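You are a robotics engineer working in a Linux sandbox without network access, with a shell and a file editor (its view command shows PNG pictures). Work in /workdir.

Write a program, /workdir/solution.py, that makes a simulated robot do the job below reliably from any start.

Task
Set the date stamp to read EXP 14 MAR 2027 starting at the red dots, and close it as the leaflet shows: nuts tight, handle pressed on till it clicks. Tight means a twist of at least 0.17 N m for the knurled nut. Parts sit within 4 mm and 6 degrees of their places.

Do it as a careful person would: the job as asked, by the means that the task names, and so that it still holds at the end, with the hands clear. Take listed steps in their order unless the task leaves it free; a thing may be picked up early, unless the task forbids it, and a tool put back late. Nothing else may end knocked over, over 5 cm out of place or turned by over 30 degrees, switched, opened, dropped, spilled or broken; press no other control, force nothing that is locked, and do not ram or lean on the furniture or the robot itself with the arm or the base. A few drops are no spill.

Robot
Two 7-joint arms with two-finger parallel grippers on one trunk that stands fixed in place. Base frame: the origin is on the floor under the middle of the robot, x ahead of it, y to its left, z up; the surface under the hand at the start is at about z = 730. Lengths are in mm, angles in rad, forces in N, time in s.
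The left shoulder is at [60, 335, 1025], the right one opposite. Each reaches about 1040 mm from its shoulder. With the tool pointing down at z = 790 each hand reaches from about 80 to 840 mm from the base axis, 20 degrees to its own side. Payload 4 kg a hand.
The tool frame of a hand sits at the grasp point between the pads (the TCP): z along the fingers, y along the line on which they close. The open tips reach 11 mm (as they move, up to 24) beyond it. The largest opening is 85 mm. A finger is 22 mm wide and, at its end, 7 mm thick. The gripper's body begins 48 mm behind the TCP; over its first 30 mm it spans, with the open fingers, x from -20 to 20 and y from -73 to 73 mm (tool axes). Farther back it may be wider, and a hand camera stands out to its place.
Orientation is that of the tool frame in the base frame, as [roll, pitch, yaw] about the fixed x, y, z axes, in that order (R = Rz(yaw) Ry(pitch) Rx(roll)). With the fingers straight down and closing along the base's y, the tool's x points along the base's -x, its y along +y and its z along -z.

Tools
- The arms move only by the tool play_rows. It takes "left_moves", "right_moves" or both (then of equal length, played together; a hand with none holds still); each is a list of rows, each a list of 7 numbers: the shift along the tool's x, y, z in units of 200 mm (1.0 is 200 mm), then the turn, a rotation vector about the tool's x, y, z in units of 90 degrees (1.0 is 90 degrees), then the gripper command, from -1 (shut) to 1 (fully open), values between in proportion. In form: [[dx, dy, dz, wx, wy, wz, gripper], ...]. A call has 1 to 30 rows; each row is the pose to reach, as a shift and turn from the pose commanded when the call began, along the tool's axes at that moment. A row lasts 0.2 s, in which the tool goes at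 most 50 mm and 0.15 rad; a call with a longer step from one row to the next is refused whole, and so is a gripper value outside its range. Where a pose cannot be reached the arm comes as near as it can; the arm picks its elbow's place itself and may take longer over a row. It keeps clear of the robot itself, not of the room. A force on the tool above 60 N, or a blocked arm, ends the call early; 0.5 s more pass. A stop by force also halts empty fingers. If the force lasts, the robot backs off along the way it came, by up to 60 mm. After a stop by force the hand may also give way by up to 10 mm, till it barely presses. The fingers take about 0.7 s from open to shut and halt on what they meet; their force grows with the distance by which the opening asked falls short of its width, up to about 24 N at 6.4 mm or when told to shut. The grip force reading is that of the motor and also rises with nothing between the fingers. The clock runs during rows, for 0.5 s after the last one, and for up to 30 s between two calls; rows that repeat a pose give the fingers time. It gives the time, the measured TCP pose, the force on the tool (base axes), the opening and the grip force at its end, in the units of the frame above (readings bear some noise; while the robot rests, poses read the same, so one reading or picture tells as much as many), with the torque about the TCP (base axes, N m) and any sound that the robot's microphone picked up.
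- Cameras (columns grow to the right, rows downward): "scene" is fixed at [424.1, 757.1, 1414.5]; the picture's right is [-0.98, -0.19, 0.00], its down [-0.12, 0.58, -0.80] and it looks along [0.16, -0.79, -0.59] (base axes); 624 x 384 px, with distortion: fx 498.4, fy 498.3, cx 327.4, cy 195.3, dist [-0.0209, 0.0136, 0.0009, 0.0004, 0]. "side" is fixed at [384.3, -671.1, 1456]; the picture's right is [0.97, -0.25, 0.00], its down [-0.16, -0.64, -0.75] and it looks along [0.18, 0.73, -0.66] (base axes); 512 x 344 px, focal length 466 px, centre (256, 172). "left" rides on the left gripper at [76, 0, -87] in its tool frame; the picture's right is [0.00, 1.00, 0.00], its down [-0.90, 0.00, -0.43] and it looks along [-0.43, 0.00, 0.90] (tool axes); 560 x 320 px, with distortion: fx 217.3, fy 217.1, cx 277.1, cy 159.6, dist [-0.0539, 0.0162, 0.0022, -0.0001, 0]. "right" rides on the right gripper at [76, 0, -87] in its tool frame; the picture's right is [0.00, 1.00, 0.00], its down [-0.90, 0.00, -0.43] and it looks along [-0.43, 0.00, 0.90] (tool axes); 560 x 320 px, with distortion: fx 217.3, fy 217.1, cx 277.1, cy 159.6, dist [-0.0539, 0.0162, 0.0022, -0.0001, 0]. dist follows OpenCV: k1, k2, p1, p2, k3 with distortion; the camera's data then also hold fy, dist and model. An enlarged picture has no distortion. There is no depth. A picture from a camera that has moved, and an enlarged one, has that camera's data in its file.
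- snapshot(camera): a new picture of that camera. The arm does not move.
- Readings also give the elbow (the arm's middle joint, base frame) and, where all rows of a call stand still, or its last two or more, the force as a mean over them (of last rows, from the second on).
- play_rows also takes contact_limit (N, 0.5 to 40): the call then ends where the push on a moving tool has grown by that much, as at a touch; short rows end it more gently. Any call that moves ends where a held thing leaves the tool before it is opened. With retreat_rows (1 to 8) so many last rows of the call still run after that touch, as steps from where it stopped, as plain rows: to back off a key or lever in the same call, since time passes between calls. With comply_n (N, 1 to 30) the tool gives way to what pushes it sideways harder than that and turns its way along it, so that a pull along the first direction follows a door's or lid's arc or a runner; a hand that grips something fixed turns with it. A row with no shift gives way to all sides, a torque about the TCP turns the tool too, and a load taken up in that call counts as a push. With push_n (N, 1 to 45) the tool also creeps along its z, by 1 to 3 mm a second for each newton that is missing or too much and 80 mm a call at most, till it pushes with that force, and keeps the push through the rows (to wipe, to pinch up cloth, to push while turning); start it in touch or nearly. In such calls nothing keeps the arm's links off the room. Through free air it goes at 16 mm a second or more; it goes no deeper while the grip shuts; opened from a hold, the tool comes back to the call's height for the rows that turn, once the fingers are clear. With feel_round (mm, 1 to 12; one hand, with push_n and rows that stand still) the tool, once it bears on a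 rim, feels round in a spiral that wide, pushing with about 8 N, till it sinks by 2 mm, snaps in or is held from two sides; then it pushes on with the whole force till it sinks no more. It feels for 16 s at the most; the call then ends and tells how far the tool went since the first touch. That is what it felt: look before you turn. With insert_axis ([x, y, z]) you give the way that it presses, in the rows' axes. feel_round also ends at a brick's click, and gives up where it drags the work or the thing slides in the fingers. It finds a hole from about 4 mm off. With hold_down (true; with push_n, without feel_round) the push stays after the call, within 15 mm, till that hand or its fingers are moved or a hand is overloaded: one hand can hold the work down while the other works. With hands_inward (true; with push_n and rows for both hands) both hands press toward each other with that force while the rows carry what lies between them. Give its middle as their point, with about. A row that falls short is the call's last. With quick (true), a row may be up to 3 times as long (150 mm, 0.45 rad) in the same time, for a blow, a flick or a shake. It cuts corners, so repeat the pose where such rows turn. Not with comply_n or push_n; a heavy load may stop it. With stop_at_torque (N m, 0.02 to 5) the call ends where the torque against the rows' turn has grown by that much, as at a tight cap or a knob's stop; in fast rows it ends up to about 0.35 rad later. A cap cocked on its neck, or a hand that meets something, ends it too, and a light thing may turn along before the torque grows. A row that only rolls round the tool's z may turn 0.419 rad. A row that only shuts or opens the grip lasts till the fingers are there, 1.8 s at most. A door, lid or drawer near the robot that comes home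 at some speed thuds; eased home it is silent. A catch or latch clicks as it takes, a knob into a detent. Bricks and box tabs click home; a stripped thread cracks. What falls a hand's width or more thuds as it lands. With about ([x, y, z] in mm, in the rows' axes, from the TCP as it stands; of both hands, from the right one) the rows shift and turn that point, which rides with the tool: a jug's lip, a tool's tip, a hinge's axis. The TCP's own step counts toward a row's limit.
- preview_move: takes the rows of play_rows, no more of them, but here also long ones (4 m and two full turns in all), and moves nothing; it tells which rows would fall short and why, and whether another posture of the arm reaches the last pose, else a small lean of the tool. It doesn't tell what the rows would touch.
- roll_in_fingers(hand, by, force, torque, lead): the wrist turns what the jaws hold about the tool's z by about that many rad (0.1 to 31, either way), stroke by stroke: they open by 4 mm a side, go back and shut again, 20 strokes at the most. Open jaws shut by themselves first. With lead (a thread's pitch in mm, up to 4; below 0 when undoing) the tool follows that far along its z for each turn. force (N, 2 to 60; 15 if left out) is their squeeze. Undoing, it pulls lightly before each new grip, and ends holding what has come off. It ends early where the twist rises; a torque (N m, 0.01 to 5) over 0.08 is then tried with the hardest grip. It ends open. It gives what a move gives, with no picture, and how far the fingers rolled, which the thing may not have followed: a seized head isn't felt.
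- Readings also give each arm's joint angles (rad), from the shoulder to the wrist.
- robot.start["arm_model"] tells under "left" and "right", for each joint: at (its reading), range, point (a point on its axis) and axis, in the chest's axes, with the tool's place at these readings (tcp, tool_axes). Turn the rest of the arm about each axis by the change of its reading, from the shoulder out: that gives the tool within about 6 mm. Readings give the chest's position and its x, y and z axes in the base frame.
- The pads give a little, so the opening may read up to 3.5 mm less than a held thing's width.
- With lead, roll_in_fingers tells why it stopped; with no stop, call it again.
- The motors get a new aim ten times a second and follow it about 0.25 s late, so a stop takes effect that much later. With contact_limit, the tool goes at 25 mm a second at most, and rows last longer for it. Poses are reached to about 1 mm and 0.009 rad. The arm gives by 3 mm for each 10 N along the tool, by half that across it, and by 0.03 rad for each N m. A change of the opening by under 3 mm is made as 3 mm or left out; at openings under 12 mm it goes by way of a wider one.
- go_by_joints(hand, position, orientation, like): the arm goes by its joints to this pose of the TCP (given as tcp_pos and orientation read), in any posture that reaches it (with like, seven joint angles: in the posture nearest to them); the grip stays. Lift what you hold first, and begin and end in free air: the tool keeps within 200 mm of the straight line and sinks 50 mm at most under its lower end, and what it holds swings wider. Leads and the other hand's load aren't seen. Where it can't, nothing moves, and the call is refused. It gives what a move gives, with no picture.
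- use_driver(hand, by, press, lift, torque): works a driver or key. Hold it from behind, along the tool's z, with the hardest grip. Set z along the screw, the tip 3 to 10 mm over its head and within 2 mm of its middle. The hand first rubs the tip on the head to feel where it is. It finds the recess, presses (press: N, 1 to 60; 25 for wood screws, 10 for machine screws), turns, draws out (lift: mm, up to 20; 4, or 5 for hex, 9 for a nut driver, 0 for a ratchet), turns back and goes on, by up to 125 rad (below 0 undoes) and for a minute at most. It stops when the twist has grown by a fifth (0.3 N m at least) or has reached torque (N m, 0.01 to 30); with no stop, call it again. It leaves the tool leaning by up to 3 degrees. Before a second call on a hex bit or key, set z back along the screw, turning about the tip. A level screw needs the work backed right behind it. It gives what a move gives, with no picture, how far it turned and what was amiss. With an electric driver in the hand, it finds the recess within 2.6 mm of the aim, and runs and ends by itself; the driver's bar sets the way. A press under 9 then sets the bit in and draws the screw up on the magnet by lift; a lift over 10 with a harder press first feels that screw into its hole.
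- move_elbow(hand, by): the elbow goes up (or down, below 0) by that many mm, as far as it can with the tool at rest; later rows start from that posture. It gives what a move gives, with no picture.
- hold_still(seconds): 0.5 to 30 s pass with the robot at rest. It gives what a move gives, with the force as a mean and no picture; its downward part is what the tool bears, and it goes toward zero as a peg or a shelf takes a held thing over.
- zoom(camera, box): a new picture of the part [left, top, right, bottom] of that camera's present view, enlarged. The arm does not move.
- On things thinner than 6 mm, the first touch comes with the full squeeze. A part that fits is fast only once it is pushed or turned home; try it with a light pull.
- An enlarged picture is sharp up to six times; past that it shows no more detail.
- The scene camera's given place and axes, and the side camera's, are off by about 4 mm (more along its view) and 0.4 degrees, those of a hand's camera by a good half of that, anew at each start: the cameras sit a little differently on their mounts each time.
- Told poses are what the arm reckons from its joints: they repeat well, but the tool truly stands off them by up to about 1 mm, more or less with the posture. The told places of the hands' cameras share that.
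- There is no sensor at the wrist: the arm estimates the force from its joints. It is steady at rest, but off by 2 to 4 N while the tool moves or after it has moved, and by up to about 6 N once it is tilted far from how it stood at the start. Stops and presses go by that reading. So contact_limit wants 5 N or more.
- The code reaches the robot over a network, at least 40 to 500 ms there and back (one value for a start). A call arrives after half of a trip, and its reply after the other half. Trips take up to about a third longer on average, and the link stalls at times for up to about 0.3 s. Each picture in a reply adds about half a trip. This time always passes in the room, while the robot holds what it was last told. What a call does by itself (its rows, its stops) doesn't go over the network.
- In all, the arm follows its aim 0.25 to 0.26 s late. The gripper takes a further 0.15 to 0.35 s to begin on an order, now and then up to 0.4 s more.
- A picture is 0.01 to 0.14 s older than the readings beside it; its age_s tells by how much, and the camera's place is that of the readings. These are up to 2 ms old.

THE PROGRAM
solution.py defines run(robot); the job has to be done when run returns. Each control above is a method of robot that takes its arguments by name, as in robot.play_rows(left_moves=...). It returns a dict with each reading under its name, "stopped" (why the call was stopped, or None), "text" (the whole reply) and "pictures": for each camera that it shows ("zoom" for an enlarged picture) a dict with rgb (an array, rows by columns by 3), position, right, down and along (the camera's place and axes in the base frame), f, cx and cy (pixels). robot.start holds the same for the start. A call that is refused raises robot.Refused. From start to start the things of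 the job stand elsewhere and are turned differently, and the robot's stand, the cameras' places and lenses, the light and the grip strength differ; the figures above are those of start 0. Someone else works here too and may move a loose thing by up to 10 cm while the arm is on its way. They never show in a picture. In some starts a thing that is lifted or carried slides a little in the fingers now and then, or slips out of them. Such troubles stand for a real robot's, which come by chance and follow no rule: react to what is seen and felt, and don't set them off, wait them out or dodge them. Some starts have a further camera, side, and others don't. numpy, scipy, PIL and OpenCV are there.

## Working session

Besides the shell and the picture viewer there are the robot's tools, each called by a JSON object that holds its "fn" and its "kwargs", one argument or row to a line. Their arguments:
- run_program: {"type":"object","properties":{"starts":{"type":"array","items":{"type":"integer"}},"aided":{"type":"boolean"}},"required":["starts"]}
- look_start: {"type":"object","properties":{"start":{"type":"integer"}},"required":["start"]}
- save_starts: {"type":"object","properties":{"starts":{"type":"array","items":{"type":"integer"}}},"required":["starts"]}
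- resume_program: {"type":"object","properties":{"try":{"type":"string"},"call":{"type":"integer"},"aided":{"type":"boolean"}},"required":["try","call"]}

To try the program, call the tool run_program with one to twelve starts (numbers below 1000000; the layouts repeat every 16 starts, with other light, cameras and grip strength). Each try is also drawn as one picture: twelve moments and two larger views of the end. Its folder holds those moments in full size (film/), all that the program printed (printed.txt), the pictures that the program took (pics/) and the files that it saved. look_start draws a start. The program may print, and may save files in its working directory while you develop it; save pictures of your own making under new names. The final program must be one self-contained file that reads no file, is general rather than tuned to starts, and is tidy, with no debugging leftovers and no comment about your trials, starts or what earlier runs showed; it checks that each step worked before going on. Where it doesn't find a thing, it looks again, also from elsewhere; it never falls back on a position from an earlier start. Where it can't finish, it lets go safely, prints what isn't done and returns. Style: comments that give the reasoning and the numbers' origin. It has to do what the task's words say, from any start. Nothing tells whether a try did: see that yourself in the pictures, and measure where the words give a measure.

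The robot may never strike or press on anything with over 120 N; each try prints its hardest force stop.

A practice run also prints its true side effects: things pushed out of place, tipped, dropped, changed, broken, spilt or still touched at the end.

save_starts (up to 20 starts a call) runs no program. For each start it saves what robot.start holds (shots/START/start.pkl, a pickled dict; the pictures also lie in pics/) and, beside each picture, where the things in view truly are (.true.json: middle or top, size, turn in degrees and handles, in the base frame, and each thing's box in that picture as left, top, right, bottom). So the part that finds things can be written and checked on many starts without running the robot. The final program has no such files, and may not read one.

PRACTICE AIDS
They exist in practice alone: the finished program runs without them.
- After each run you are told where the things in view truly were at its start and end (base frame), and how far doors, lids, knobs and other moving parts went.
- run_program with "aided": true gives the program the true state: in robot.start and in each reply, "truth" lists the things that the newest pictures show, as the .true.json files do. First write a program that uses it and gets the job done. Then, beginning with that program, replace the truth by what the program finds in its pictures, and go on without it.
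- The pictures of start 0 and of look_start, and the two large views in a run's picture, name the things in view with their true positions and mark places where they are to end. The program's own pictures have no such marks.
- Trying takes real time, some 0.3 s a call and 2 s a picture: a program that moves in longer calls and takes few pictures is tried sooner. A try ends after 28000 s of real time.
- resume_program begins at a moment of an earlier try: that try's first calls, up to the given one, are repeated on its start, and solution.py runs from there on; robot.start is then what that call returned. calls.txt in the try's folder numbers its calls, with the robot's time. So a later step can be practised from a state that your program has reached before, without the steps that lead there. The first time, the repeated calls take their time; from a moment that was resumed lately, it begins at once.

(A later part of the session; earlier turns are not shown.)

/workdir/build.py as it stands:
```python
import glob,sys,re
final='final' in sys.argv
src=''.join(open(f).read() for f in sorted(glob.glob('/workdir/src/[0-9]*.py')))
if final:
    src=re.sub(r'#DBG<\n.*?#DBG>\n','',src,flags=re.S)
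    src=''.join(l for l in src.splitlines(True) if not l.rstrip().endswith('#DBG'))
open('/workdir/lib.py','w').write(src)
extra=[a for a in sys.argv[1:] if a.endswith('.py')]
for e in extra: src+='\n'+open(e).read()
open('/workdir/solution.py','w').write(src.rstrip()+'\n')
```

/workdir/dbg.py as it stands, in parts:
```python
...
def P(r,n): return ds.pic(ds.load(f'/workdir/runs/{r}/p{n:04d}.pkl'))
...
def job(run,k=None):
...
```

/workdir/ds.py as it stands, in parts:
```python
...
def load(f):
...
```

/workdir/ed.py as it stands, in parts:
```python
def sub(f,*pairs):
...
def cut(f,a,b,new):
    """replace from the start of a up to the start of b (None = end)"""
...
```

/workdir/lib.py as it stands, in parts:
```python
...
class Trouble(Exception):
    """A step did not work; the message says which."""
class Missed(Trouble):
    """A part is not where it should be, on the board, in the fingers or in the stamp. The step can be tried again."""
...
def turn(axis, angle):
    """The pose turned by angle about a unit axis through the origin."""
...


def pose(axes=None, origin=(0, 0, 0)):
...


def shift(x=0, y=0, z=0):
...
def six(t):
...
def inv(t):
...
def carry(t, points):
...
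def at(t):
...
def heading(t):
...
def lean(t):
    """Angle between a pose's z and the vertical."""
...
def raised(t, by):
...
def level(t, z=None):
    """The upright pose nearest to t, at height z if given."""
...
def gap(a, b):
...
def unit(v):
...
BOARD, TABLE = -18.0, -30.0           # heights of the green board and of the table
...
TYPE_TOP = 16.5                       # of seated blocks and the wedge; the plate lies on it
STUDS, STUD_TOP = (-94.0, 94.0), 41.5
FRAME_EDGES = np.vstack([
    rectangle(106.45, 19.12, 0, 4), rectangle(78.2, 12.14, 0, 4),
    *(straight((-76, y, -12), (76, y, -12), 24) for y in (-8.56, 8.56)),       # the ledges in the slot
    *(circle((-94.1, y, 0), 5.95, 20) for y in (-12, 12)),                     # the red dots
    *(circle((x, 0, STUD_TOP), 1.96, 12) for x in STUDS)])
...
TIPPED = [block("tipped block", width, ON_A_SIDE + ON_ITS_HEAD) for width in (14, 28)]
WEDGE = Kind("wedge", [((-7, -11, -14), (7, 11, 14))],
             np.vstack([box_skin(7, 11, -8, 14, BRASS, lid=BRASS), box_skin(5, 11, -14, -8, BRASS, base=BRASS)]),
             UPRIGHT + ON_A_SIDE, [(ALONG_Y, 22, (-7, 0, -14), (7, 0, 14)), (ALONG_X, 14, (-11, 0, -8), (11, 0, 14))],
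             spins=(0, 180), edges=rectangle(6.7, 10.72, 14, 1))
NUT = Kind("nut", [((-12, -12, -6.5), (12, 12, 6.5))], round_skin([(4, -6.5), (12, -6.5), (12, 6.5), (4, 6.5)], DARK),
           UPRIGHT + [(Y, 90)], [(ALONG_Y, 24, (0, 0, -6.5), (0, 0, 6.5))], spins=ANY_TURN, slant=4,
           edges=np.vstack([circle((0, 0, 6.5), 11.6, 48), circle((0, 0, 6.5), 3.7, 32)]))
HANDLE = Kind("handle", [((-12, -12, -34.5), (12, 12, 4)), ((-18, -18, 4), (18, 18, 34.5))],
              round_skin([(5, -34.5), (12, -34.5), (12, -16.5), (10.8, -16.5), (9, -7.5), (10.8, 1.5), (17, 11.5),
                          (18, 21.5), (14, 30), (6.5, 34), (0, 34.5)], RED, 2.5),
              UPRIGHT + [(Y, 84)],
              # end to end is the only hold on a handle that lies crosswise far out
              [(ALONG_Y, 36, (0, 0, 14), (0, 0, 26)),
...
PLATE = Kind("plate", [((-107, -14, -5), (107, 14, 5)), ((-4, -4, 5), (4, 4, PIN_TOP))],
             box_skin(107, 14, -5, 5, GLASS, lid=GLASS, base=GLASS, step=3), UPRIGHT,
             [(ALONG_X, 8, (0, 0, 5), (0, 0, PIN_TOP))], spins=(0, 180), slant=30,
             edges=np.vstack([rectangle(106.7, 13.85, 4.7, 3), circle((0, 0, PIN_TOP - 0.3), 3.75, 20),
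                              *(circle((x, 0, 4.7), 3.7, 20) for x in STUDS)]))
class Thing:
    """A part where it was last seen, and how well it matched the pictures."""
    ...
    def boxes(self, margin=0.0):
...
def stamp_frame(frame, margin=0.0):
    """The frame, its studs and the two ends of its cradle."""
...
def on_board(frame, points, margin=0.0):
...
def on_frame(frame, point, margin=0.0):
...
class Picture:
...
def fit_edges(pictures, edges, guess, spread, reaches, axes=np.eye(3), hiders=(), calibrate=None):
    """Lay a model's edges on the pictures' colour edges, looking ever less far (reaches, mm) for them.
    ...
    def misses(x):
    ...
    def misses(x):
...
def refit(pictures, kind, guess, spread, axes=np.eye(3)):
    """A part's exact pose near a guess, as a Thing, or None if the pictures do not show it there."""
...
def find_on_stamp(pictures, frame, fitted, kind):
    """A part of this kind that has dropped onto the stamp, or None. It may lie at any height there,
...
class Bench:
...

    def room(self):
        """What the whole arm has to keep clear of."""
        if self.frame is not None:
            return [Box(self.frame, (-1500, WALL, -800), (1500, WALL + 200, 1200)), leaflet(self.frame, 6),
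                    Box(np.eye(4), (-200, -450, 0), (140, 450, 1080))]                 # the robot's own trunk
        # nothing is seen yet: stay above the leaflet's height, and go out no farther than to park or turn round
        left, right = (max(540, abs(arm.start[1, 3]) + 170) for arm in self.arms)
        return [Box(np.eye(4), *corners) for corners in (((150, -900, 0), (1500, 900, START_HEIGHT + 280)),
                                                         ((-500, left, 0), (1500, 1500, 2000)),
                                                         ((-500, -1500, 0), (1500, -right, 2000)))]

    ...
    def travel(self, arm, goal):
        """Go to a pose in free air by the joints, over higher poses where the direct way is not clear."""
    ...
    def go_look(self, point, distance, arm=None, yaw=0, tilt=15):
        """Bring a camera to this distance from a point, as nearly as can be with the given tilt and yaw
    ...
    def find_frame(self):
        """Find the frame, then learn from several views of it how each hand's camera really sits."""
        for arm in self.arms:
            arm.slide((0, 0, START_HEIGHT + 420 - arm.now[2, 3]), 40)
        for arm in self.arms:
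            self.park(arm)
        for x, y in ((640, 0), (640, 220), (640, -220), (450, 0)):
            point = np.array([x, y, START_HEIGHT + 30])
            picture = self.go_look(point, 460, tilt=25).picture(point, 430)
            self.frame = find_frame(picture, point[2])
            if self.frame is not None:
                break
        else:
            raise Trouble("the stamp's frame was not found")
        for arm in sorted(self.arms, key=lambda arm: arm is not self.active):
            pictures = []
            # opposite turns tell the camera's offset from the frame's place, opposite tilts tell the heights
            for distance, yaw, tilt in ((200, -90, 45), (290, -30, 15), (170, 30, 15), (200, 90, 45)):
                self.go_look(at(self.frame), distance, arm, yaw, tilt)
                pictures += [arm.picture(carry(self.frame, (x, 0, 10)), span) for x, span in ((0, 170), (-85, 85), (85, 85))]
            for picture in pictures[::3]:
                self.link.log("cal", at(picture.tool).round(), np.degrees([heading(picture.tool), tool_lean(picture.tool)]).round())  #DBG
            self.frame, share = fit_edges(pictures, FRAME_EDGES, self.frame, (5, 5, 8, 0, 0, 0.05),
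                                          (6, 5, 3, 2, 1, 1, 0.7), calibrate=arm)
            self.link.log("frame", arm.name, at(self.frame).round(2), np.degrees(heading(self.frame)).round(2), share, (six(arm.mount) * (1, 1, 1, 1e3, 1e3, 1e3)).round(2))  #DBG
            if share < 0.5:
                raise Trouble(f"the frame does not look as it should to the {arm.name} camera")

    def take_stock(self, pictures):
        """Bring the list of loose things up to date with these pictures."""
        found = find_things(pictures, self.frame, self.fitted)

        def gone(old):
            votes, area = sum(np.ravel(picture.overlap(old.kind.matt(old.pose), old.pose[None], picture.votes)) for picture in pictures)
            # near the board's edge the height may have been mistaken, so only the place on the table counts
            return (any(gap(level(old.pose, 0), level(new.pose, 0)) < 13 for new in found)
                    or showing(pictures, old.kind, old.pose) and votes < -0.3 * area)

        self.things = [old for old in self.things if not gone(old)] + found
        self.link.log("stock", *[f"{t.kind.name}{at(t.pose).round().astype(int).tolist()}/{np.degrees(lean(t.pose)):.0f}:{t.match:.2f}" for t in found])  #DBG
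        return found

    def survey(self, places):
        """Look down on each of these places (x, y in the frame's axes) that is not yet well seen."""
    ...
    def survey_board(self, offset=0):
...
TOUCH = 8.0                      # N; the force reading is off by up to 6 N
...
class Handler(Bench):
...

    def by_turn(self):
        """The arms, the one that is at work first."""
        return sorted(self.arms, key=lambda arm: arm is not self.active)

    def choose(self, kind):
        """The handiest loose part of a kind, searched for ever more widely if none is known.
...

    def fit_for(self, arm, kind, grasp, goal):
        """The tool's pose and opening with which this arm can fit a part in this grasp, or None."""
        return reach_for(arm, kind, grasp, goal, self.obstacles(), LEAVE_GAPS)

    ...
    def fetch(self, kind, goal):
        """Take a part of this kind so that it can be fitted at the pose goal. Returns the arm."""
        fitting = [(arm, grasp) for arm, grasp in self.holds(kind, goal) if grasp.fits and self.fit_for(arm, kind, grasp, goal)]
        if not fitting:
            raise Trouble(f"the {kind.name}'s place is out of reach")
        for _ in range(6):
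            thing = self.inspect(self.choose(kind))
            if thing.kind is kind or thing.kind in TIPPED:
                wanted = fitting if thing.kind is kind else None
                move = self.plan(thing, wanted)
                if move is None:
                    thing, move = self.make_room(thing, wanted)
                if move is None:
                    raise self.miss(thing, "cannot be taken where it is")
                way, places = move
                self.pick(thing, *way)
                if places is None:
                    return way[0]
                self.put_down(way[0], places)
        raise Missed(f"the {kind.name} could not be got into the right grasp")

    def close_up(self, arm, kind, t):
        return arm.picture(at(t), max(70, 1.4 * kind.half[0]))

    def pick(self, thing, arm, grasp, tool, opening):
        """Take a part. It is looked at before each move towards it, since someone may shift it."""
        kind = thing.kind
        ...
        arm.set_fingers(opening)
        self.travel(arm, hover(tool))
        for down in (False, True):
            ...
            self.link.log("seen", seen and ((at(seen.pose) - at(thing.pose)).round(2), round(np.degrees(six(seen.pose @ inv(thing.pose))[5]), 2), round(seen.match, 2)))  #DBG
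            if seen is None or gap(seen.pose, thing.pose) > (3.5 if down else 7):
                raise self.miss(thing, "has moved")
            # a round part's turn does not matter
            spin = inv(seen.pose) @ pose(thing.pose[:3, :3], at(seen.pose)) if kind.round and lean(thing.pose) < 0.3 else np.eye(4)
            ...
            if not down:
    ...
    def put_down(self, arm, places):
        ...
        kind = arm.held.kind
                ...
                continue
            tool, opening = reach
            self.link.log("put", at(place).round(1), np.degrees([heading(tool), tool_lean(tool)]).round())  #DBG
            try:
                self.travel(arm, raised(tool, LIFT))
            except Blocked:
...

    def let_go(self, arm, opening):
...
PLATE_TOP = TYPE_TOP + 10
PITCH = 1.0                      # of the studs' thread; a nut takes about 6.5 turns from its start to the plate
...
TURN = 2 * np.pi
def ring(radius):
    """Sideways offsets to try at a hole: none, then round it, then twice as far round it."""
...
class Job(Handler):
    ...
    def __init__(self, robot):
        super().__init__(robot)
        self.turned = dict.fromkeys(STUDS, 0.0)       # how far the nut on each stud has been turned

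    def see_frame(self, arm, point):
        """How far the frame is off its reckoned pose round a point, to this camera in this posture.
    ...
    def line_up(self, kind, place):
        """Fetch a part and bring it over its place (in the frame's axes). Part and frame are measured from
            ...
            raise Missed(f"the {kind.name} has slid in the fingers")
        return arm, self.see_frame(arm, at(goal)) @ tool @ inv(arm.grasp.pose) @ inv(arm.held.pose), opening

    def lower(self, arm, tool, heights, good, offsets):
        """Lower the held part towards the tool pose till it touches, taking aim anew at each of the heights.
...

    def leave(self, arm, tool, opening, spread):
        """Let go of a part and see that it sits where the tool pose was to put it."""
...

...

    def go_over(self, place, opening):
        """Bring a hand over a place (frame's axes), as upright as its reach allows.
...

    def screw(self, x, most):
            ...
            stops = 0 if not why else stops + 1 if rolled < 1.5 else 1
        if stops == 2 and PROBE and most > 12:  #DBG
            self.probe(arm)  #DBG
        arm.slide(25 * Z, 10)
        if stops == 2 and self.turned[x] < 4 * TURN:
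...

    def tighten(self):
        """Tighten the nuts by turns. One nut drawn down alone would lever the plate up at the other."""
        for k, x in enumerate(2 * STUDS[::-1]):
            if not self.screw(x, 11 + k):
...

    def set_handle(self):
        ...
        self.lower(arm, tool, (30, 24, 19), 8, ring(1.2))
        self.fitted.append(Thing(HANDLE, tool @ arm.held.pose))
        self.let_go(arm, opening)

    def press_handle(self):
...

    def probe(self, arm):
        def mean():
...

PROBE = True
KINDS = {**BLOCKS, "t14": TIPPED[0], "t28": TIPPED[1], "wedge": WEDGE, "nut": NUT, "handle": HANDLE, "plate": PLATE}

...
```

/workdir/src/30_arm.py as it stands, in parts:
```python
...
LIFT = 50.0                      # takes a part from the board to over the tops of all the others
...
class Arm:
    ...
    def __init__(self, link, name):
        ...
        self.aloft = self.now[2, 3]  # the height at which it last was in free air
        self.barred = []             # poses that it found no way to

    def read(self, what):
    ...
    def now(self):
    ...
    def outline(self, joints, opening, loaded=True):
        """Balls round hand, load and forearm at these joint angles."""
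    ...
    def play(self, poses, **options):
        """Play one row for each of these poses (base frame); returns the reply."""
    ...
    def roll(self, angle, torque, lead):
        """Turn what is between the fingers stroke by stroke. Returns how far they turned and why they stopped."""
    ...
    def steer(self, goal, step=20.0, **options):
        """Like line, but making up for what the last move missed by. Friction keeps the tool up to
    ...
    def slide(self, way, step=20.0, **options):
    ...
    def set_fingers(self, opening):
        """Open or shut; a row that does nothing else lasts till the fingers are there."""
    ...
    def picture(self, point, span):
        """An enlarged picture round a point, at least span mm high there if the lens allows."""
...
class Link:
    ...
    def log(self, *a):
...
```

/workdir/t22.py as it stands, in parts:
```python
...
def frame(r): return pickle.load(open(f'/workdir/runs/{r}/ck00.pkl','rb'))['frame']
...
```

```bash
cd /workdir && python3 - <<'E'
from ed import *
cut('70','''        for arm in sorted(self.arms, key=lambda arm: arm is not self.active):
            pictures = []''','    def take_stock','''        views, heights = {arm: [] for arm in self.by_turn()}, []
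        for arm, pictures in views.items():
            # opposite turns tell the camera's offset from the frame's place, opposite tilts tell the heights
            for distance, yaw, tilt in ((200, -90, 45), (290, -30, 15), (170, 30, 15), (200, 90, 45)):
                self.go_look(at(self.frame), distance, arm, yaw, tilt)
                pictures += [arm.picture(carry(self.frame, (x, 0, 10)), span) for x, span in ((0, 170), (-85, 85), (85, 85))]
            self.frame, share = fit_edges(pictures, FRAME_EDGES, self.frame, (5, 5, 8, 0, 0, 0.05),
                                          (6, 5, 3, 2, 1, 1, 0.7), calibrate=arm)
            self.link.log("frame", arm.name, at(self.frame).round(2), np.degrees(heading(self.frame)).round(2), share, (six(arm.mount) * (1, 1, 1, 1e3, 1e3, 1e3)).round(2))  #DBG
            if share < 0.5:
                raise Trouble(f"the frame does not look as it should to the {arm.name} camera")
            heights.append(self.frame[2, 3])
        # the height is the least certain figure, so both cameras are made to agree on the mean
        self.frame = level(self.frame, np.mean(heights))
        for arm, pictures in views.items():
            fit_edges(pictures, FRAME_EDGES, self.frame, (2, 2, 0, 0, 0, 0.01), (2.5, 1.5, 1, 0.7), calibrate=arm)

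''')
sub('70','''    def room(self):''','''    def by_turn(self):
        """The arms, the one that is at work first."""
        return sorted(self.arms, key=lambda arm: arm is not self.active)

    def room(self):''')
cut('80','    def by_turn(self):','    def fit_for(','''    def doubt(self, thing):
        return sum(gap(thing.pose, t) < 15 for t in self.misses)

    def choose(self, kind):
        """The handiest loose part of a kind, searched for ever more widely if none is known.
        Each miss at a place costs one more search before that place is believed again."""
        first = 0 if self.lost_at is None else 1
        if first:
            self.look_again(kind)
        for search in range(first, 6):
            trusted = [thing for thing in self.things if self.doubt(thing) <= search]
            # a label that is nowhere to be seen must be on a block that has tipped over
            tipped = [thing for thing in trusted if kind.label is not None and thing.kind in TIPPED
                      and thing.kind.half[0] == kind.half[0]]
            known = [thing for thing in trusted if thing.kind is kind
                     or thing in tipped and on_frame(self.frame, at(thing.pose))] or tipped
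            if known:
                return min(known, key=lambda thing: (self.doubt(thing), not on_board(self.frame, at(thing.pose), -5),
                                                     thing.match < 0.4, gap(thing.pose, self.frame)))
            self.survey_board(15 * search - 35)
        raise Trouble(f"no {kind.name} was found")

    def look_again(self, kind):
        """Search round the place where a part went missing and, if it is not on the board there, on the stamp."""
        point, self.lost_at, before = self.lost_at, None, self.things
        place = carry(inv(self.frame), point)[:2]
        self.survey(np.clip(place + [(0, 0), (-70, 60), (-70, -60), (70, -60), (70, 60)], (-330, -200), (330, 110)))
        turned_up = [thing for thing in self.things if (thing.kind is kind or thing.kind in TIPPED) and thing.match > 0.4
                     and all(gap(thing.pose, old.pose) > 8 for old in before)]
        if not turned_up and kind is not PLATE and on_frame(self.frame, point, 40):
            point = carry(self.frame, (np.clip(place[0], -70, 70), 0, 10))
            pictures = [self.go_look(point, 260, yaw=yaw, tilt=tilt).picture(point, 200)
                        for yaw, tilt in ((0, 15), (-60, 40), (60, 40))]
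            stray = find_on_stamp(pictures, self.frame, self.fitted, kind)
            self.link.log("stray", stray and (stray.kind.name, carry(inv(self.frame), at(stray.pose)).round(1), round(np.degrees(lean(stray.pose))), round(stray.match, 2)))  #DBG
            if stray:
                self.things = [thing for thing in self.things if gap(thing.pose, stray.pose) > 20] + [stray]

    def miss(self, thing, why):
        """Strike a part off the list, to be looked for again."""
        self.things = [other for other in self.things if other is not thing]
        self.lost_at = at(thing.pose)
        self.misses.append(thing.pose)
        return Missed(f"the {thing.kind.name} {why}")

    def inspect(self, thing):
        """Look at a part and its neighbours from close by, after each miss from another side.
        Returns the part as it is now."""
        point, size, doubt = at(thing.pose), thing.kind.half.max(), self.doubt(thing)
        distance, span = 180 + 2.5 * size, 120 + 1.5 * size
        pictures = [self.go_look(point, distance, yaw=(0, 60, -60)[doubt % 3], tilt=25 if doubt else 15).picture(point, span)]
        if not on_frame(self.frame, point, 10):
            near = [new for new in self.take_stock(pictures) if gap(new.pose, thing.pose) < 20]
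            if not near:
                raise self.miss(thing, "is not where it was")
            thing = min(near, key=lambda new: gap(new.pose, thing.pose))
            if (lean(thing.pose) < 0.2 or thing.kind is HANDLE) and on_board(self.frame, at(thing.pose), 20) and not doubt:
                return thing
        # One view does not tell what a part stands on or how it leans.
        pictures += [self.go_look(point, distance - 40, yaw=yaw, tilt=45).picture(point, span - 40) for yaw in (-60, 60)]
        tips = 0.3 * (lean(thing.pose) > 0.2 and not thing.kind.round)
        sight = unit(at(thing.pose) - at(pictures[0].camera))
        fits = [refit(pictures, thing.kind, shift(*rise * sight / sight[2]) @ thing.pose, (2, 2, 3, tips, tips, 1.5 / size))
                for rise in (0, BOARD - TABLE, TABLE - BOARD)]
        self.link.log("views", *[fit and (at(fit.pose).round(1), round(np.degrees(lean(fit.pose))), round(fit.match, 2)) for fit in fits])  #DBG
        if not any(fits):
            raise self.miss(thing, "does not look the same from other sides")
        thing.pose = max(filter(None, fits), key=lambda fit: fit.match).pose
        return thing

''')
sub('80','''                if move is None:
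                    raise self.miss(thing, "cannot be taken where it is")''','''                if move is None:
                    self.unbar()
                    raise self.miss(thing, "cannot be taken where it is")''',
'''        return arm.picture(at(t), max(70, 1.4 * kind.half[0]))
''','''        picture = arm.picture(at(t), max(70, 1.4 * kind.half[0]))
        if kind is PLATE:         # its faint edges cannot be made out against the stamp
            picture.free &= ~picture.outline(stamp_frame(self.frame) + [box for thing in self.fitted for box in thing.boxes()], 3)
        return picture
''',
'''            if seen is None or gap(seen.pose, thing.pose) > (3.5 if down else 7):
''','''            if seen is None or gap(seen.pose, thing.pose) > (3.5 if down else 7):
                arm.barred.append(tool)       # should it only be hard to see from here, come another way next time
''')
sub('70','''    def room(self):''','''    def unbar(self):
        for arm in self.arms:
            arm.barred = []

    def room(self):''')
sub('30','# poses that it found no way to','# poses not to be tried again')
sub('90','''        for arm in self.arms:
            arm.barred = []
''','''        self.unbar()
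''','''       # how far the nut on each stud has been turned
''','''       # how far the nut on each stud has been turned
        self.target = None                            # the part in the fingers, as it is to sit in the stamp
''',
'''        tool, opening = reach
        self.travel(arm, raised(tool, LIFT))
''','''        tool, opening = reach
        self.target = Thing(kind, tool @ inv(arm.grasp.pose))
        self.travel(arm, raised(tool, LIFT))
''','self.see_frame(arm, at(goal)) @ tool @ inv(arm.grasp.pose) @ inv(arm.held.pose), opening','self.see_frame(arm, at(goal)) @ self.target.pose @ inv(arm.held.pose), opening')
cut('90','    def leave(self','    def go_over(','''    def close_up_to(self, arm, tool, beyond, rise=0.0):
        """Slide the held part along the slot towards the red dots till it touches, at most beyond mm
        past the tool pose. Returns that pose, shifted along the slot to where the hand got."""
        along = self.frame[:3, 0]
        arm.slide(rise * Z + ((at(tool) - at(arm.now)) @ along - beyond) * along, 2, contact_limit=TOUCH)
        self.link.log("slid", (inv(self.frame)[:3, :3] @ (at(arm.now) - at(tool))).round(2))  #DBG
        return shift(*(at(arm.now) - at(tool)) @ along * along) @ tool

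    def leave(self, arm, tool, opening, spread=None):
        """Let go of a part. If a spread is given, see that it sits where the tool pose was to put it.
        Parts on the studs and the pin cannot shift, and the touch has told their height."""
        kind, goal = arm.held.kind, tool @ arm.held.pose
        self.let_go(arm, opening)
        if spread:
            seen = refit([self.close_up(arm, kind, goal)], kind, goal, spread, self.frame[:3, :3])
            self.link.log("check", seen and ((inv(self.frame)[:3, :3] @ (at(seen.pose) - at(goal))).round(2), round(seen.match, 2)))  #DBG
            if seen is None or gap(seen.pose, goal) > 3.5 or seen.pose[2, 3] > goal[2, 3] + 2.8:
                self.lost_at = at(goal)
                raise Missed(f"the {kind.name} does not sit in its place")
        self.fitted.append(self.target)

    def set_block(self, kind, x):
        """Lower a block into the slot 3.5 mm short of its place, then slide it up to its neighbour.
        Its foot has only 0.5 mm to spare between the ledges, and stops 4.5 mm too high on them."""
        arm, tool, opening = self.line_up(kind, (x, 0, TYPE_TOP - 16.5))
        self.lower(arm, tool, (34, 22, 14.5, 7.5), 3,
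                   [(3.5, y, 0) for y in (0, 0.5, -0.5)] + [(6, y, 0) for y in (0, 1, -1, 1.6, -1.6)])
        self.close_up_to(arm, tool, 1.2, 0.8)
        self.leave(arm, tool, opening, (2, 0.5, 2, 0, 0, 0))

    def set_wedge(self, x):
        """Its gap is only about 1 mm wider than the wedge. So it is first brought up to the last block's side
        just over the frame, which closes the row as well, and then goes down along that side."""
        arm, tool, opening = self.line_up(WEDGE, (x, 0, TYPE_TOP - 14))
        self.lower(arm, raised(tool, 18), (16,), 3, [(3.5, 0, 0), (6, 0, 0)])
        tool = self.close_up_to(arm, tool, 2.5)
        self.lower(arm, tool, (15,), 2.5, [(dx, dy, 0) for dx in (0.2, -1, 1.5) for dy in (0, 0.6, -0.6, 1.3, -1.3)])
        arm.slide(0.3 * Z)
        self.leave(arm, tool, opening, (2, 0.5, 1, 0, 0, 0))

    def set_plate(self):
        """Its holes pass the studs' thin tips easily, but have only 0.7 mm to spare from 10.5 mm above its place."""
        arm, tool, opening = self.line_up(PLATE, (0, 0, TYPE_TOP + 5))
        self.lower(arm, tool, (36, 26, 19, 13), 2.5, ring(1.1) + ring(0.7))
        self.leave(arm, tool, opening)

    def set_nut(self, x):
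        """Lower a nut over the stud's plain tip (15 mm above its place) to the thread's start (6.5 mm)."""
        arm, tool, opening = self.line_up(NUT, (x, 0, PLATE_TOP + 6.5))
        self.lower(arm, tool, (30, 23, 18), 11, ring(1.2))
        self.leave(arm, tool, opening)

''')
sub('90','''        self.fitted.append(Thing(HANDLE, tool @ arm.held.pose))
        self.let_go(arm, opening)
''','''        self.leave(arm, tool, opening)
''','''        if stops == 2 and PROBE and most > 12:  #DBG
            self.probe(arm)  #DBG
''','',
'''        for k, x in enumerate(2 * STUDS[::-1]):''','''        if "truth" in self.link.last:  #DBG
            return self.probe()  #DBG
        for k, x in enumerate(2 * STUDS[::-1]):''','PROBE = True\n','')
cut('90','    def probe(self, arm):','#DBG>','''    def probe(self):
        def yaw(arm, x):
            point = carry(self.frame, (x, 0, 33))
            r = self.link.robot.snapshot(camera=arm.name)
            self.link.calls += 1
            ts = r["truth"]["things"] if isinstance(r["truth"], dict) else r["truth"]
            ts = [t for t in ts if "nut" in t["name"] and np.linalg.norm(t["centre"] - point) < 20]
            return ts and ts[0]["yaw"]
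        for torque in (0.1, 0.2, 0.3, 0.3, 0.4, None, None):
            for x in STUDS[::-1]:
                arm, tool = self.go_over((x, 0, PLATE_TOP + 4), 34)
                arm.steer(tool, 5, contact_limit=TOUCH)
                y0 = yaw(arm, x)
                if torque:
                    rolled, why = arm.roll(1.5 * TURN, torque, PITCH)
                    self.link.log("probe", x, torque, y0, round(np.degrees(rolled)), yaw(arm, x), why[:40])
                else:
                    row = [arm.read("torque")[2]]
                    arm.set_fingers(0)
                    row.append(arm.read("torque")[2])
                    for _ in range(6):
                        arm.play([arm.order @ turn(Z, 0.1)])
                        row.append(f"{arm.read('torque')[2]}@{yaw(arm, x)}")
                    g = arm.read("grip_force")
                    arm.set_fingers(34)
                    self.link.log("probe", x, "rows", g, y0, *row, arm.read("torque")[2], yaw(arm, x))
                arm.slide(25 * Z, 10)
''')
E
python3 build.py && python3 - <<'E'
from t22 import *
for r,n in (('019_start24',423),('019_start17',333),('019_start24',566)):
    j,done=job(r,9); p=P(r,n); d=ds.load(p.file); t=p.tool@d['held'][1]
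    class A: picture=staticmethod(lambda *a:p)
    q=j.close_up(A,PLATE,t); axes=np.c_[unit(np.cross(p.tool[:3,1],Z)),p.tool[:3,1],Z]
    s=refit([q],PLATE,t,(2,.5,0,0,0,.03),axes); print(r,n,s and ((at(s.pose)-at(t))@axes,np.degrees(heading(s.pose)-heading(t)).round(2),s.match))
j,done=job('019_start24',9); print([(t.kind.name,at(t.pose).round()) for t in j.take_stock([P('019_start24',430)])])
E
grep -n "truth" runs/*/printed.txt | head -2; grep -n "'truth'\]\|\"truth\"\]" *.py | grep -v -E "^(lib|solution)" | head -3 | cut -c1-200
```

```text
019_start24 423 (array([-1.23,  1.86,  0.  ]), np.float64(0.9), np.float64(0.5862068965517241))
019_start17 333 (array([ 0.25, -0.06,  0.  ]), np.float64(-0.34), np.float64(0.7327586206896551))
019_start24 566 (array([-0.02,  1.3 ,  0.  ]), np.float64(-0.16), np.float64(0.6982758620689655))
[('5', array([565.,  10., 758.])), ('plate', array([594.,  94., 747.]))]
runs/002_start0/printed.txt:22:truth [{'name': 'expiry type block', 'centre': [659.0, -268.0, 758.0], 'size': [28.0, 22.0, 33.0], 'yaw': -38.0, 'tilt': 0, 'foot_top_z': [742.0, 775.0]}, {'name': 'figure one type block', 'centre': [650.0, -100.0, 758.0], 'size': [14.0, 22.0, 33.0], 'yaw': -10.0, 'tilt': 0, 'foot_top_z': [742.0, 775.0]}, {'name': 'figure four type block', 'centre': [553.0, -260.0, 758.0], 'size': [14.0, 22.0, 33.0], 'yaw': 112.0, 'tilt': 0, 'foot_top_z': [742.0, 775.0]}, {'name': 'march type block', 'centre': [508.0, -7.0, 758.0], 'size': [28.0, 22.0, 33.0], 'yaw': -164.0, 'tilt': 0, 'foot_top_z': [742.0, 775.0]}, {'name': 'figure two type block', 'centre': [707.0, -149.0, 758.0], 'size': [14.0, 22.0, 33.0], 'yaw': -24.0, 'tilt': 0, 'foot_top_z': [742.0, 775.0]}, {'name': 'figure zero type block', 'centre': [497.0, 248.0, 758.0], 'size': [14.0, 22.0, 33.0],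 'yaw': 35.0, 'tilt': 0, 'foot_top_z': [742.0, 775.0]}, {'name': 'figure two type block', 'centre': [631.0, 81.0, 758.0], 'size': [14.0, 22.0, 33.0], 'yaw': 61.0, 'tilt': 0, 'foot_top_z': [742.0, 775.0]}, {'name': 'figure seven type block', 'centre': [750.0, 313.0, 758.0], 'size': [14.0, 22.0, 33.0], 'yaw': -7.0, 'tilt': 0, 'foot_top_z': [742.0, 775.0]}, {'name': 'brass wedge', 'centre': [665.0, 285.0, 756.0], 'size': [14.0, 22.0, 28.0], 'yaw': 176.0, 'tilt': 0, 'foot_top_z': [742.0, 769.0]}, {'name': 'clear back plate', 'centre': [772.0, 55.0, 755.0], 'size': [214.0, 28.0, 26.0], 'yaw': 102.0, 'tilt': 0, 'foot_top_z': [742.0, 768.0]}, {'name': 'knurled nut', 'centre': [794.0, 320.0, 748.0], 'size': [25.0, 24.0, 13.0], 'yaw': 83.0, 'tilt': 0, 'foot_top_z': [742.0, 755.0]}, {'name': 'knurled nut', 'centre': [797.0, 214.0, 748.0], 'size': [25.0, 24.0, 13.0], 'yaw': -61.0, 'tilt': 0, 'foot_top_z': [742.0, 755.0]}, {'name': 'stamp handle', 'centre': [757.0, -116.0, 757.0], 'size': [36.0, 36.0, 69.0], 'yaw': 86.0, 'tilt': 84, 'foot_top_z': [732.0, 782.0]}, {'name': 'figure five type block', 'centre': [565.0, 60.0, 758.0], 'size': [14.0, 22.0, 33.0], 'yaw': -87.0, 'tilt': 0, 'foot_top_z': [742.0, 775.0]}, {'name': 'may type block', 'centre': [555.0, -140.0, 758.0], 'size': [28.0, 22.0, 33.0], 'yaw': -95.0, 'tilt': 0, 'foot_top_z': [742.0, 775.0]}, {'name': 'figure three type block', 'centre': [645.0, -215.0, 758.0], 'size': [14.0, 22.0, 33.0], 'yaw': -90.0, 'tilt': 0, 'foot_top_z': [742.0, 775.0]}]
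ds.py:19:    a=arm or FA(d['hand'],d['mount']); a.now=d["tool"]; a.width=d["opening"]; p=lib.Picture(d['data'],a); p.raw=d['data']['rgb']; p.file=d['file']; p.n=int(d['file'][-8:-4]); p.truth=d['truth
exp1.py:6:    pickle.dump(robot.start['truth'],open('truth.pkl','wb'))
exp1.py:42:    T=robot.start['truth']
```

```bash
cd /workdir && ls && wc -l src/*.py && python3 build.py && cat src/90_job.py
```

```text
__pycache__
all22.sh
base0.py
build.py
cal4.pkl
cal7.pkl
dbg.py
ds.py
ed.py
exp1.py
exp2.py
exp3.py
expc.py
fake.py
g1.py
g2.py
g3.py
geo.py
labels.pkl
lg.py
lib.py
log.txt
mksheet.py
mont.py
pairs.pkl
pics
resume.txt
runs
shots
solution.py
src
start0
t1.py
t10.py
t11.py
t12.py
t13.py
t14.py
t15.py
t16.py
t17.py
t18.py
t19.py
t2.py
t20.py
t21.py
t22.py
t3.py
t4.py
t5.py
t6.py
t7.py
t8.py
t9.py
v
    10 src/00_head.py
   127 src/10_geometry.py
    64 src/15_labels.py
   183 src/20_parts.py
   242 src/30_arm.py
   140 src/40_picture.py
   117 src/45_fitting.py
   178 src/50_finding.py
    80 src/60_grasps.py
   181 src/70_bench.py
   289 src/80_handling.py
   316 src/90_job.py
  1927 total


# ---------------------------------------------------------------- the job

TEXT = ["EXP", "1", "4", "MAR", "2", "0", "2", "7"]
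PLATE_TOP = TYPE_TOP + 10
PITCH = 1.0                      # of the studs' thread; a nut takes about 6.5 turns from its start to the plate
TIGHT = 0.3                      # N m; well over the 0.17 asked for, since the wrist's reading is noisy
TURN = 2 * np.pi


def ring(radius):
    """Sideways offsets to try at a hole: none, then round it, then twice as far round it."""
    return [np.zeros(3)] + [point for size in (radius, 2 * radius) for point in circle(0, size, 6)[[0, 3, 1, 4, 2, 5], :3]]


class Job(Handler):
    """The leaflet's steps."""

    def __init__(self, robot):
        super().__init__(robot)
        self.turned = dict.fromkeys(STUDS, 0.0)       # how far the nut on each stud has been turned
        self.target = None                            # the part in the fingers, as it is to sit in the stamp

    def see_frame(self, arm, point):
        """How far the frame is off its reckoned pose round a point, to this camera in this posture.
        That takes in the frame's play in its cradle and the errors of arm and camera, about 1 mm each."""
        things = [thing for thing in self.fitted if thing.kind is not PLATE]
        things += [Thing(arm.held.kind, arm.now @ arm.held.pose)] if arm.held else []
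        frame, share = fit_edges([arm.picture(point, 130)], FRAME_EDGES, self.frame, (1, 1, 0, 0, 0, 0.003),
                                 (2.5, 1.5, 1, 0.8), hiders=[box for thing in things for box in thing.boxes()])
        self.link.log("local", (carry(frame @ inv(self.frame), point) - point).round(2), round(share, 2))  #DBG
        return frame @ inv(self.frame) if share > 0.42 else np.eye(4)

    def line_up(self, kind, place):
        """Fetch a part and bring it over its place (in the frame's axes). Part and frame are measured from
        the same pose, so that the camera's errors cancel. Returns the arm, the tool's pose that puts the
        part there, and the opening to leave it."""
        goal = self.frame @ shift(*place)
        arm = self.fetch(kind, goal)
        reach = self.fit_for(arm, kind, arm.grasp, goal)
        if reach is None:
            raise Missed(f"something is now in the way of fitting the {kind.name}")
        tool, opening = reach
        self.target = Thing(kind, tool @ inv(arm.grasp.pose))
        self.travel(arm, raised(tool, LIFT))
        if not self.see_held(arm):
            raise Missed(f"the {kind.name} has slid in the fingers")
        return arm, self.see_frame(arm, at(goal)) @ self.target.pose @ inv(arm.held.pose), opening

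    def lower(self, arm, tool, heights, good, offsets):
        """Lower the held part towards the tool pose till it touches, taking aim anew at each of the heights.
        Where it sticks higher than good, lift it a little and try the next of the offsets (frame's axes)."""
        for offset in offsets:
            aim = shift(*self.frame[:3, :3] @ offset) @ tool
            for height in heights:
                if arm.steer(raised(aim, height), 6, contact_limit=TOUCH)["stopped"]:
                    break
            else:
                arm.steer(raised(aim, -1.5), 3, contact_limit=TOUCH)
            proud = arm.now[2, 3] - tool[2, 3]
            self.link.log("seat", (inv(self.frame)[:3, :3] @ (at(arm.now) - at(aim))).round(2), np.round(offset, 1))  #DBG
            if proud < good:
                return
            arm.slide(6 * Z)
            heights = [proud + 2.5] + [height for height in heights if height < proud]
        raise Missed(f"the {arm.held.kind.name} does not go into its place")

    def close_up_to(self, arm, tool, beyond, rise=0.0):
        """Slide the held part along the slot towards the red dots till it touches, at most beyond mm
        past the tool pose. Returns that pose, shifted along the slot to where the hand got."""
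        along = self.frame[:3, 0]
        arm.slide(rise * Z + ((at(tool) - at(arm.now)) @ along - beyond) * along, 2, contact_limit=TOUCH)
        self.link.log("slid", (inv(self.frame)[:3, :3] @ (at(arm.now) - at(tool))).round(2))  #DBG
        return shift(*(at(arm.now) - at(tool)) @ along * along) @ tool

    def leave(self, arm, tool, opening, spread=None):
        """Let go of a part. If a spread is given, see that it sits where the tool pose was to put it.
        Parts on the studs and the pin cannot shift, and the touch has told their height."""
        kind, goal = arm.held.kind, tool @ arm.held.pose
        self.let_go(arm, opening)
        if spread:
            seen = refit([self.close_up(arm, kind, goal)], kind, goal, spread, self.frame[:3, :3])
            self.link.log("check", seen and ((inv(self.frame)[:3, :3] @ (at(seen.pose) - at(goal))).round(2), round(seen.match, 2)))  #DBG
            if seen is None or gap(seen.pose, goal) > 3.5 or seen.pose[2, 3] > goal[2, 3] + 2.8:
                self.lost_at = at(goal)
                raise Missed(f"the {kind.name} does not sit in its place")
        self.fitted.append(self.target)

    def set_block(self, kind, x):
        """Lower a block into the slot 3.5 mm short of its place, then slide it up to its neighbour.
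        Its foot has only 0.5 mm to spare between the ledges, and stops 4.5 mm too high on them."""
        arm, tool, opening = self.line_up(kind, (x, 0, TYPE_TOP - 16.5))
        self.lower(arm, tool, (34, 22, 14.5, 7.5), 3,
                   [(3.5, y, 0) for y in (0, 0.5, -0.5)] + [(6, y, 0) for y in (0, 1, -1, 1.6, -1.6)])
        self.close_up_to(arm, tool, 1.2, 0.8)
        self.leave(arm, tool, opening, (2, 0.5, 2, 0, 0, 0))

    def set_wedge(self, x):
        """Its gap is only about 1 mm wider than the wedge. So it is first brought up to the last block's side
        just over the frame, which closes the row as well, and then goes down along that side."""
        arm, tool, opening = self.line_up(WEDGE, (x, 0, TYPE_TOP - 14))
        self.lower(arm, raised(tool, 18), (16,), 3, [(3.5, 0, 0), (6, 0, 0)])
        tool = self.close_up_to(arm, tool, 2.5)
        self.lower(arm, tool, (15,), 2.5, [(dx, dy, 0) for dx in (0.2, -1, 1.5) for dy in (0, 0.6, -0.6, 1.3, -1.3)])
        arm.slide(0.3 * Z)
        self.leave(arm, tool, opening, (2, 0.5, 1, 0, 0, 0))

    def set_plate(self):
        """Its holes pass the studs' thin tips easily, but have only 0.7 mm to spare from 10.5 mm above its place."""
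        arm, tool, opening = self.line_up(PLATE, (0, 0, TYPE_TOP + 5))
        self.lower(arm, tool, (36, 26, 19, 13), 2.5, ring(1.1) + ring(0.7))
        self.leave(arm, tool, opening)

    def set_nut(self, x):
        """Lower a nut over the stud's plain tip (15 mm above its place) to the thread's start (6.5 mm)."""
        arm, tool, opening = self.line_up(NUT, (x, 0, PLATE_TOP + 6.5))
        self.lower(arm, tool, (30, 23, 18), 11, ring(1.2))
        self.leave(arm, tool, opening)

    def go_over(self, place, opening):
        """Bring a hand over a place (frame's axes), as upright as its reach allows.
        Returns the arm and the tool's pose with the fingertips at that place."""
        point = carry(self.frame, place)
        for tilt, arm in product((0, 2, 3, 4, 8, 12), self.by_turn()):
            away = np.degrees(np.arctan2(*(point - arm.shoulder)[1::-1]))
            tool = backed(shift(*point) @ aimed(away + 180, tilt), fingertip(opening))
            if arm.posture(tool) is not None and arm.posture(raised(tool, 25)) is not None:
                arm.set_fingers(opening)
                self.travel(arm, raised(tool, 25))
                self.link.log("over", arm.name, place, tilt)  #DBG
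                return arm, self.see_frame(arm, point) @ tool
        raise Trouble("the stamp is out of reach")

    def screw(self, x, most):
        """Turn the nut on a stud till it has made most turns in all or is tight; returns whether it is tight.
        With their tips 4 mm over the plate the pads cover the nut all its way down."""
        arm, tool = self.go_over((x, 0, PLATE_TOP + 4), 34)
        tips, stops = carry(tool, fingertip(34) * Z), 0
        # noise can look like a twist, so tight means that it stopped the fingers again at once
        while stops < 2 and self.turned[x] < most * TURN - 0.2:
            aim = shift(*tips - carry(arm.now, fingertip(34) * Z)) @ arm.now
            if gap(aim, arm.now) > 1 and arm.steer(aim, 5, contact_limit=TOUCH)["stopped"]:
                raise Missed("the fingers do not get round the nut")
            rolled, why = arm.roll(min(2 * TURN, most * TURN - self.turned[x]), TIGHT, PITCH)
            self.turned[x] += rolled
            self.link.log("rolled", x, rolled, round(self.turned[x] / TURN, 2), why)  #DBG
            if why and "twist" not in why:
                raise Missed(f"turning a nut was stopped: {why}")
            stops = 0 if not why else stops + 1 if rolled < 1.5 else 1
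        arm.slide(25 * Z, 10)
        if stops == 2 and self.turned[x] < 4 * TURN:
            raise Trouble("a nut has jammed before it reached the plate")
        return stops == 2

    def tighten(self):
        """Tighten the nuts by turns. One nut drawn down alone would lever the plate up at the other."""
        if "truth" in self.link.last:  #DBG
            return self.probe()  #DBG
        for k, x in enumerate(2 * STUDS[::-1]):
            if not self.screw(x, 11 + k):
                raise Trouble("a nut does not come tight")

    def set_handle(self):
        """Set the handle on the pin, where it rests 1.4 mm above its place."""
        arm, tool, opening = self.line_up(HANDLE, (0, 0, PLATE_TOP + 34.5))
        self.lower(arm, tool, (30, 24, 19), 8, ring(1.2))
        self.leave(arm, tool, opening)

    def press_handle(self):
        """Press on its top with the shut fingers, ever harder till it clicks; push fits take up to 45 N."""
        arm, tool = self.go_over((0, 0, PLATE_TOP + 69), 0)
        arm.steer(raised(tool, 7))
        if not arm.steer(raised(tool, -6), 2, contact_limit=TOUCH)["stopped"]:
            raise Trouble("the handle does not stand on the pin")
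        for force in (15, 25, 35, 45):
            if not self.clicked():
                arm.play([arm.order] * 8, push_n=force)
                self.link.log("pressed", force, round(arm.now[2, 3] - tool[2, 3], 1))  #DBG
        arm.slide(30 * Z, 10)
        if not self.clicked():
            raise Missed("the handle did not click")

    def clicked(self):
        return any("snap" in sound or "click" in sound for sound in self.link.sounds)

    def look_round(self):
        self.find_frame()
        self.survey_board()

    def steps(self):
        """What is to be done, in the leaflet's order."""
        steps, end = [("finding the parts", self.look_round)], -SLOT_END + 0.3
        for name in TEXT:
            half = BLOCKS[name].half[0]
            steps.append((f"the block {name}", partial(self.set_block, BLOCKS[name], end + half)))
            end += 2 * half
        steps += [("the wedge", partial(self.set_wedge, (end + SLOT_END) / 2)), ("the plate", self.set_plate)]
        for which, x in zip(("first", "second"), STUDS):
            steps += [(f"the {which} nut", partial(self.set_nut, x)), ("running it down", partial(self.screw, x, 5))]
        return steps + [("tightening the nuts", self.tighten), ("the handle", self.set_handle),
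                        ("pressing it home", self.press_handle)]

    def attempt(self, step):
        """Do a step, backing off and starting it afresh after each miss."""
        self.misses = []
        self.unbar()
        for tries in range(10):
            try:
                if tries:
                    self.back_off()
                return step()
            except (Missed, self.link.robot.Refused) as miss:
                print(f"Setback: {miss}.")
                self.link.log("MISSED", miss)  #DBG
        raise Trouble("ten tries did not do it")

    def stand_clear(self):
        """Put down what is held and take the hand at work away."""
        with suppress(Trouble, self.link.robot.Refused):
            self.back_off()
        with suppress(Trouble, self.link.robot.Refused):
            if self.active:
                self.park(self.active)
#DBG<

    def probe(self):
        def yaw(arm, x):
            point = carry(self.frame, (x, 0, 33))
            r = self.link.robot.snapshot(camera=arm.name)
            self.link.calls += 1
            ts = r["truth"]["things"] if isinstance(r["truth"], dict) else r["truth"]
            ts = [t for t in ts if "nut" in t["name"] and np.linalg.norm(t["centre"] - point) < 20]
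            return ts and ts[0]["yaw"]
        for torque in (0.1, 0.2, 0.3, 0.3, 0.4, None, None):
            for x in STUDS[::-1]:
                arm, tool = self.go_over((x, 0, PLATE_TOP + 4), 34)
                arm.steer(tool, 5, contact_limit=TOUCH)
                y0 = yaw(arm, x)
                if torque:
                    rolled, why = arm.roll(1.5 * TURN, torque, PITCH)
                    self.link.log("probe", x, torque, y0, round(np.degrees(rolled)), yaw(arm, x), why[:40])
                else:
                    row = [arm.read("torque")[2]]
                    arm.set_fingers(0)
                    row.append(arm.read("torque")[2])
                    for _ in range(6):
                        arm.play([arm.order @ turn(Z, 0.1)])
                        row.append(f"{arm.read('torque')[2]}@{yaw(arm, x)}")
                    g = arm.read("grip_force")
                    arm.set_fingers(34)
                    self.link.log("probe", x, "rows", g, y0, *row, arm.read("torque")[2], yaw(arm, x))
                arm.slide(25 * Z, 10)
#DBG>
#DBG<

    def checkpoint(self, done):
        import pickle
        robot, logf = self.link.robot, self.link.logf
        self.link.robot = self.link.logf = None
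        names = {id(k): n for n, k in KINDS.items()}
        state = dict(done=done, turned=self.turned, calls=self.link.calls, frame=self.frame, active=self.active and self.active.name,
                     arms=[{k: v for k, v in vars(a).items() if k not in ("link", "held", "grasp")} for a in self.arms],
                     things=[(names[id(t.kind)], t.pose) for t in self.things], fitted=[(names[id(t.kind)], t.pose) for t in self.fitted])
        pickle.dump(state, open(f"ck{done:02d}.pkl", "wb"))
        self.link.robot, self.link.logf = robot, logf
        self.link.log(f"== done {done} at call {self.link.calls}")


KINDS = {**BLOCKS, "t14": TIPPED[0], "t28": TIPPED[1], "wedge": WEDGE, "nut": NUT, "handle": HANDLE, "plate": PLATE}


def restore(robot, file=None):
    import pickle, glob
    if file is None:      # the checkpoint whose hands stand where the robot's do
        def far(f):
            s = pickle.load(open(f, "rb"))
            return sum(np.linalg.norm(at(a["order"]) - robot.start[a["name"] + "_tcp_pos"]) for a in s["arms"])
        file = min([f for r in open("/workdir/resume.txt").read().split() for f in glob.glob(f"/workdir/runs/{r}/ck*.pkl")], key=far)
    s = pickle.load(open(file, "rb"))
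    job = Job.__new__(Job)
    job.link = Link(robot)
    job.link.calls = s["calls"]
    job.arms = []
    for a in s["arms"]:
        arm = Arm.__new__(Arm)
        vars(arm).update(dict(aloft=0), **a)
        vars(arm).update(barred=[], link=job.link, held=None, grasp=None)
        job.arms.append(arm)
    job.frame, job.lost_at, job.misses, job.margin, job.lay = s["frame"], None, [], MARGIN, None
    job.turned = s.get("turned", dict.fromkeys(STUDS, 0.0))
    job.active = next((a for a in job.arms if a.name == s["active"]), None)
    job.things, job.fitted = ([Thing(KINDS[n], t) for n, t in s[k]] for k in ("things", "fitted"))
    job.link.log("restored", file)
    return job, s["done"]
#DBG>


def run(robot):
    job = Job(robot)
    steps = job.steps()
#DBG<
    total = len(steps)
    if robot.start["clock"] > 0:
        job, done = restore(robot)
        steps = job.steps()[done + 1:]
#DBG>
    try:
        while steps:
            job.attempt(steps[0][1])
            steps.pop(0)
            job.checkpoint(total - len(steps) - 1)  #DBG
        print("The stamp is set to EXP 14 MAR 2027 and closed.")
    except Trouble as trouble:
        print(f"Stopped: {trouble}. Not done: {', '.join(name for name, _ in steps)}.")
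    job.stand_clear()
```

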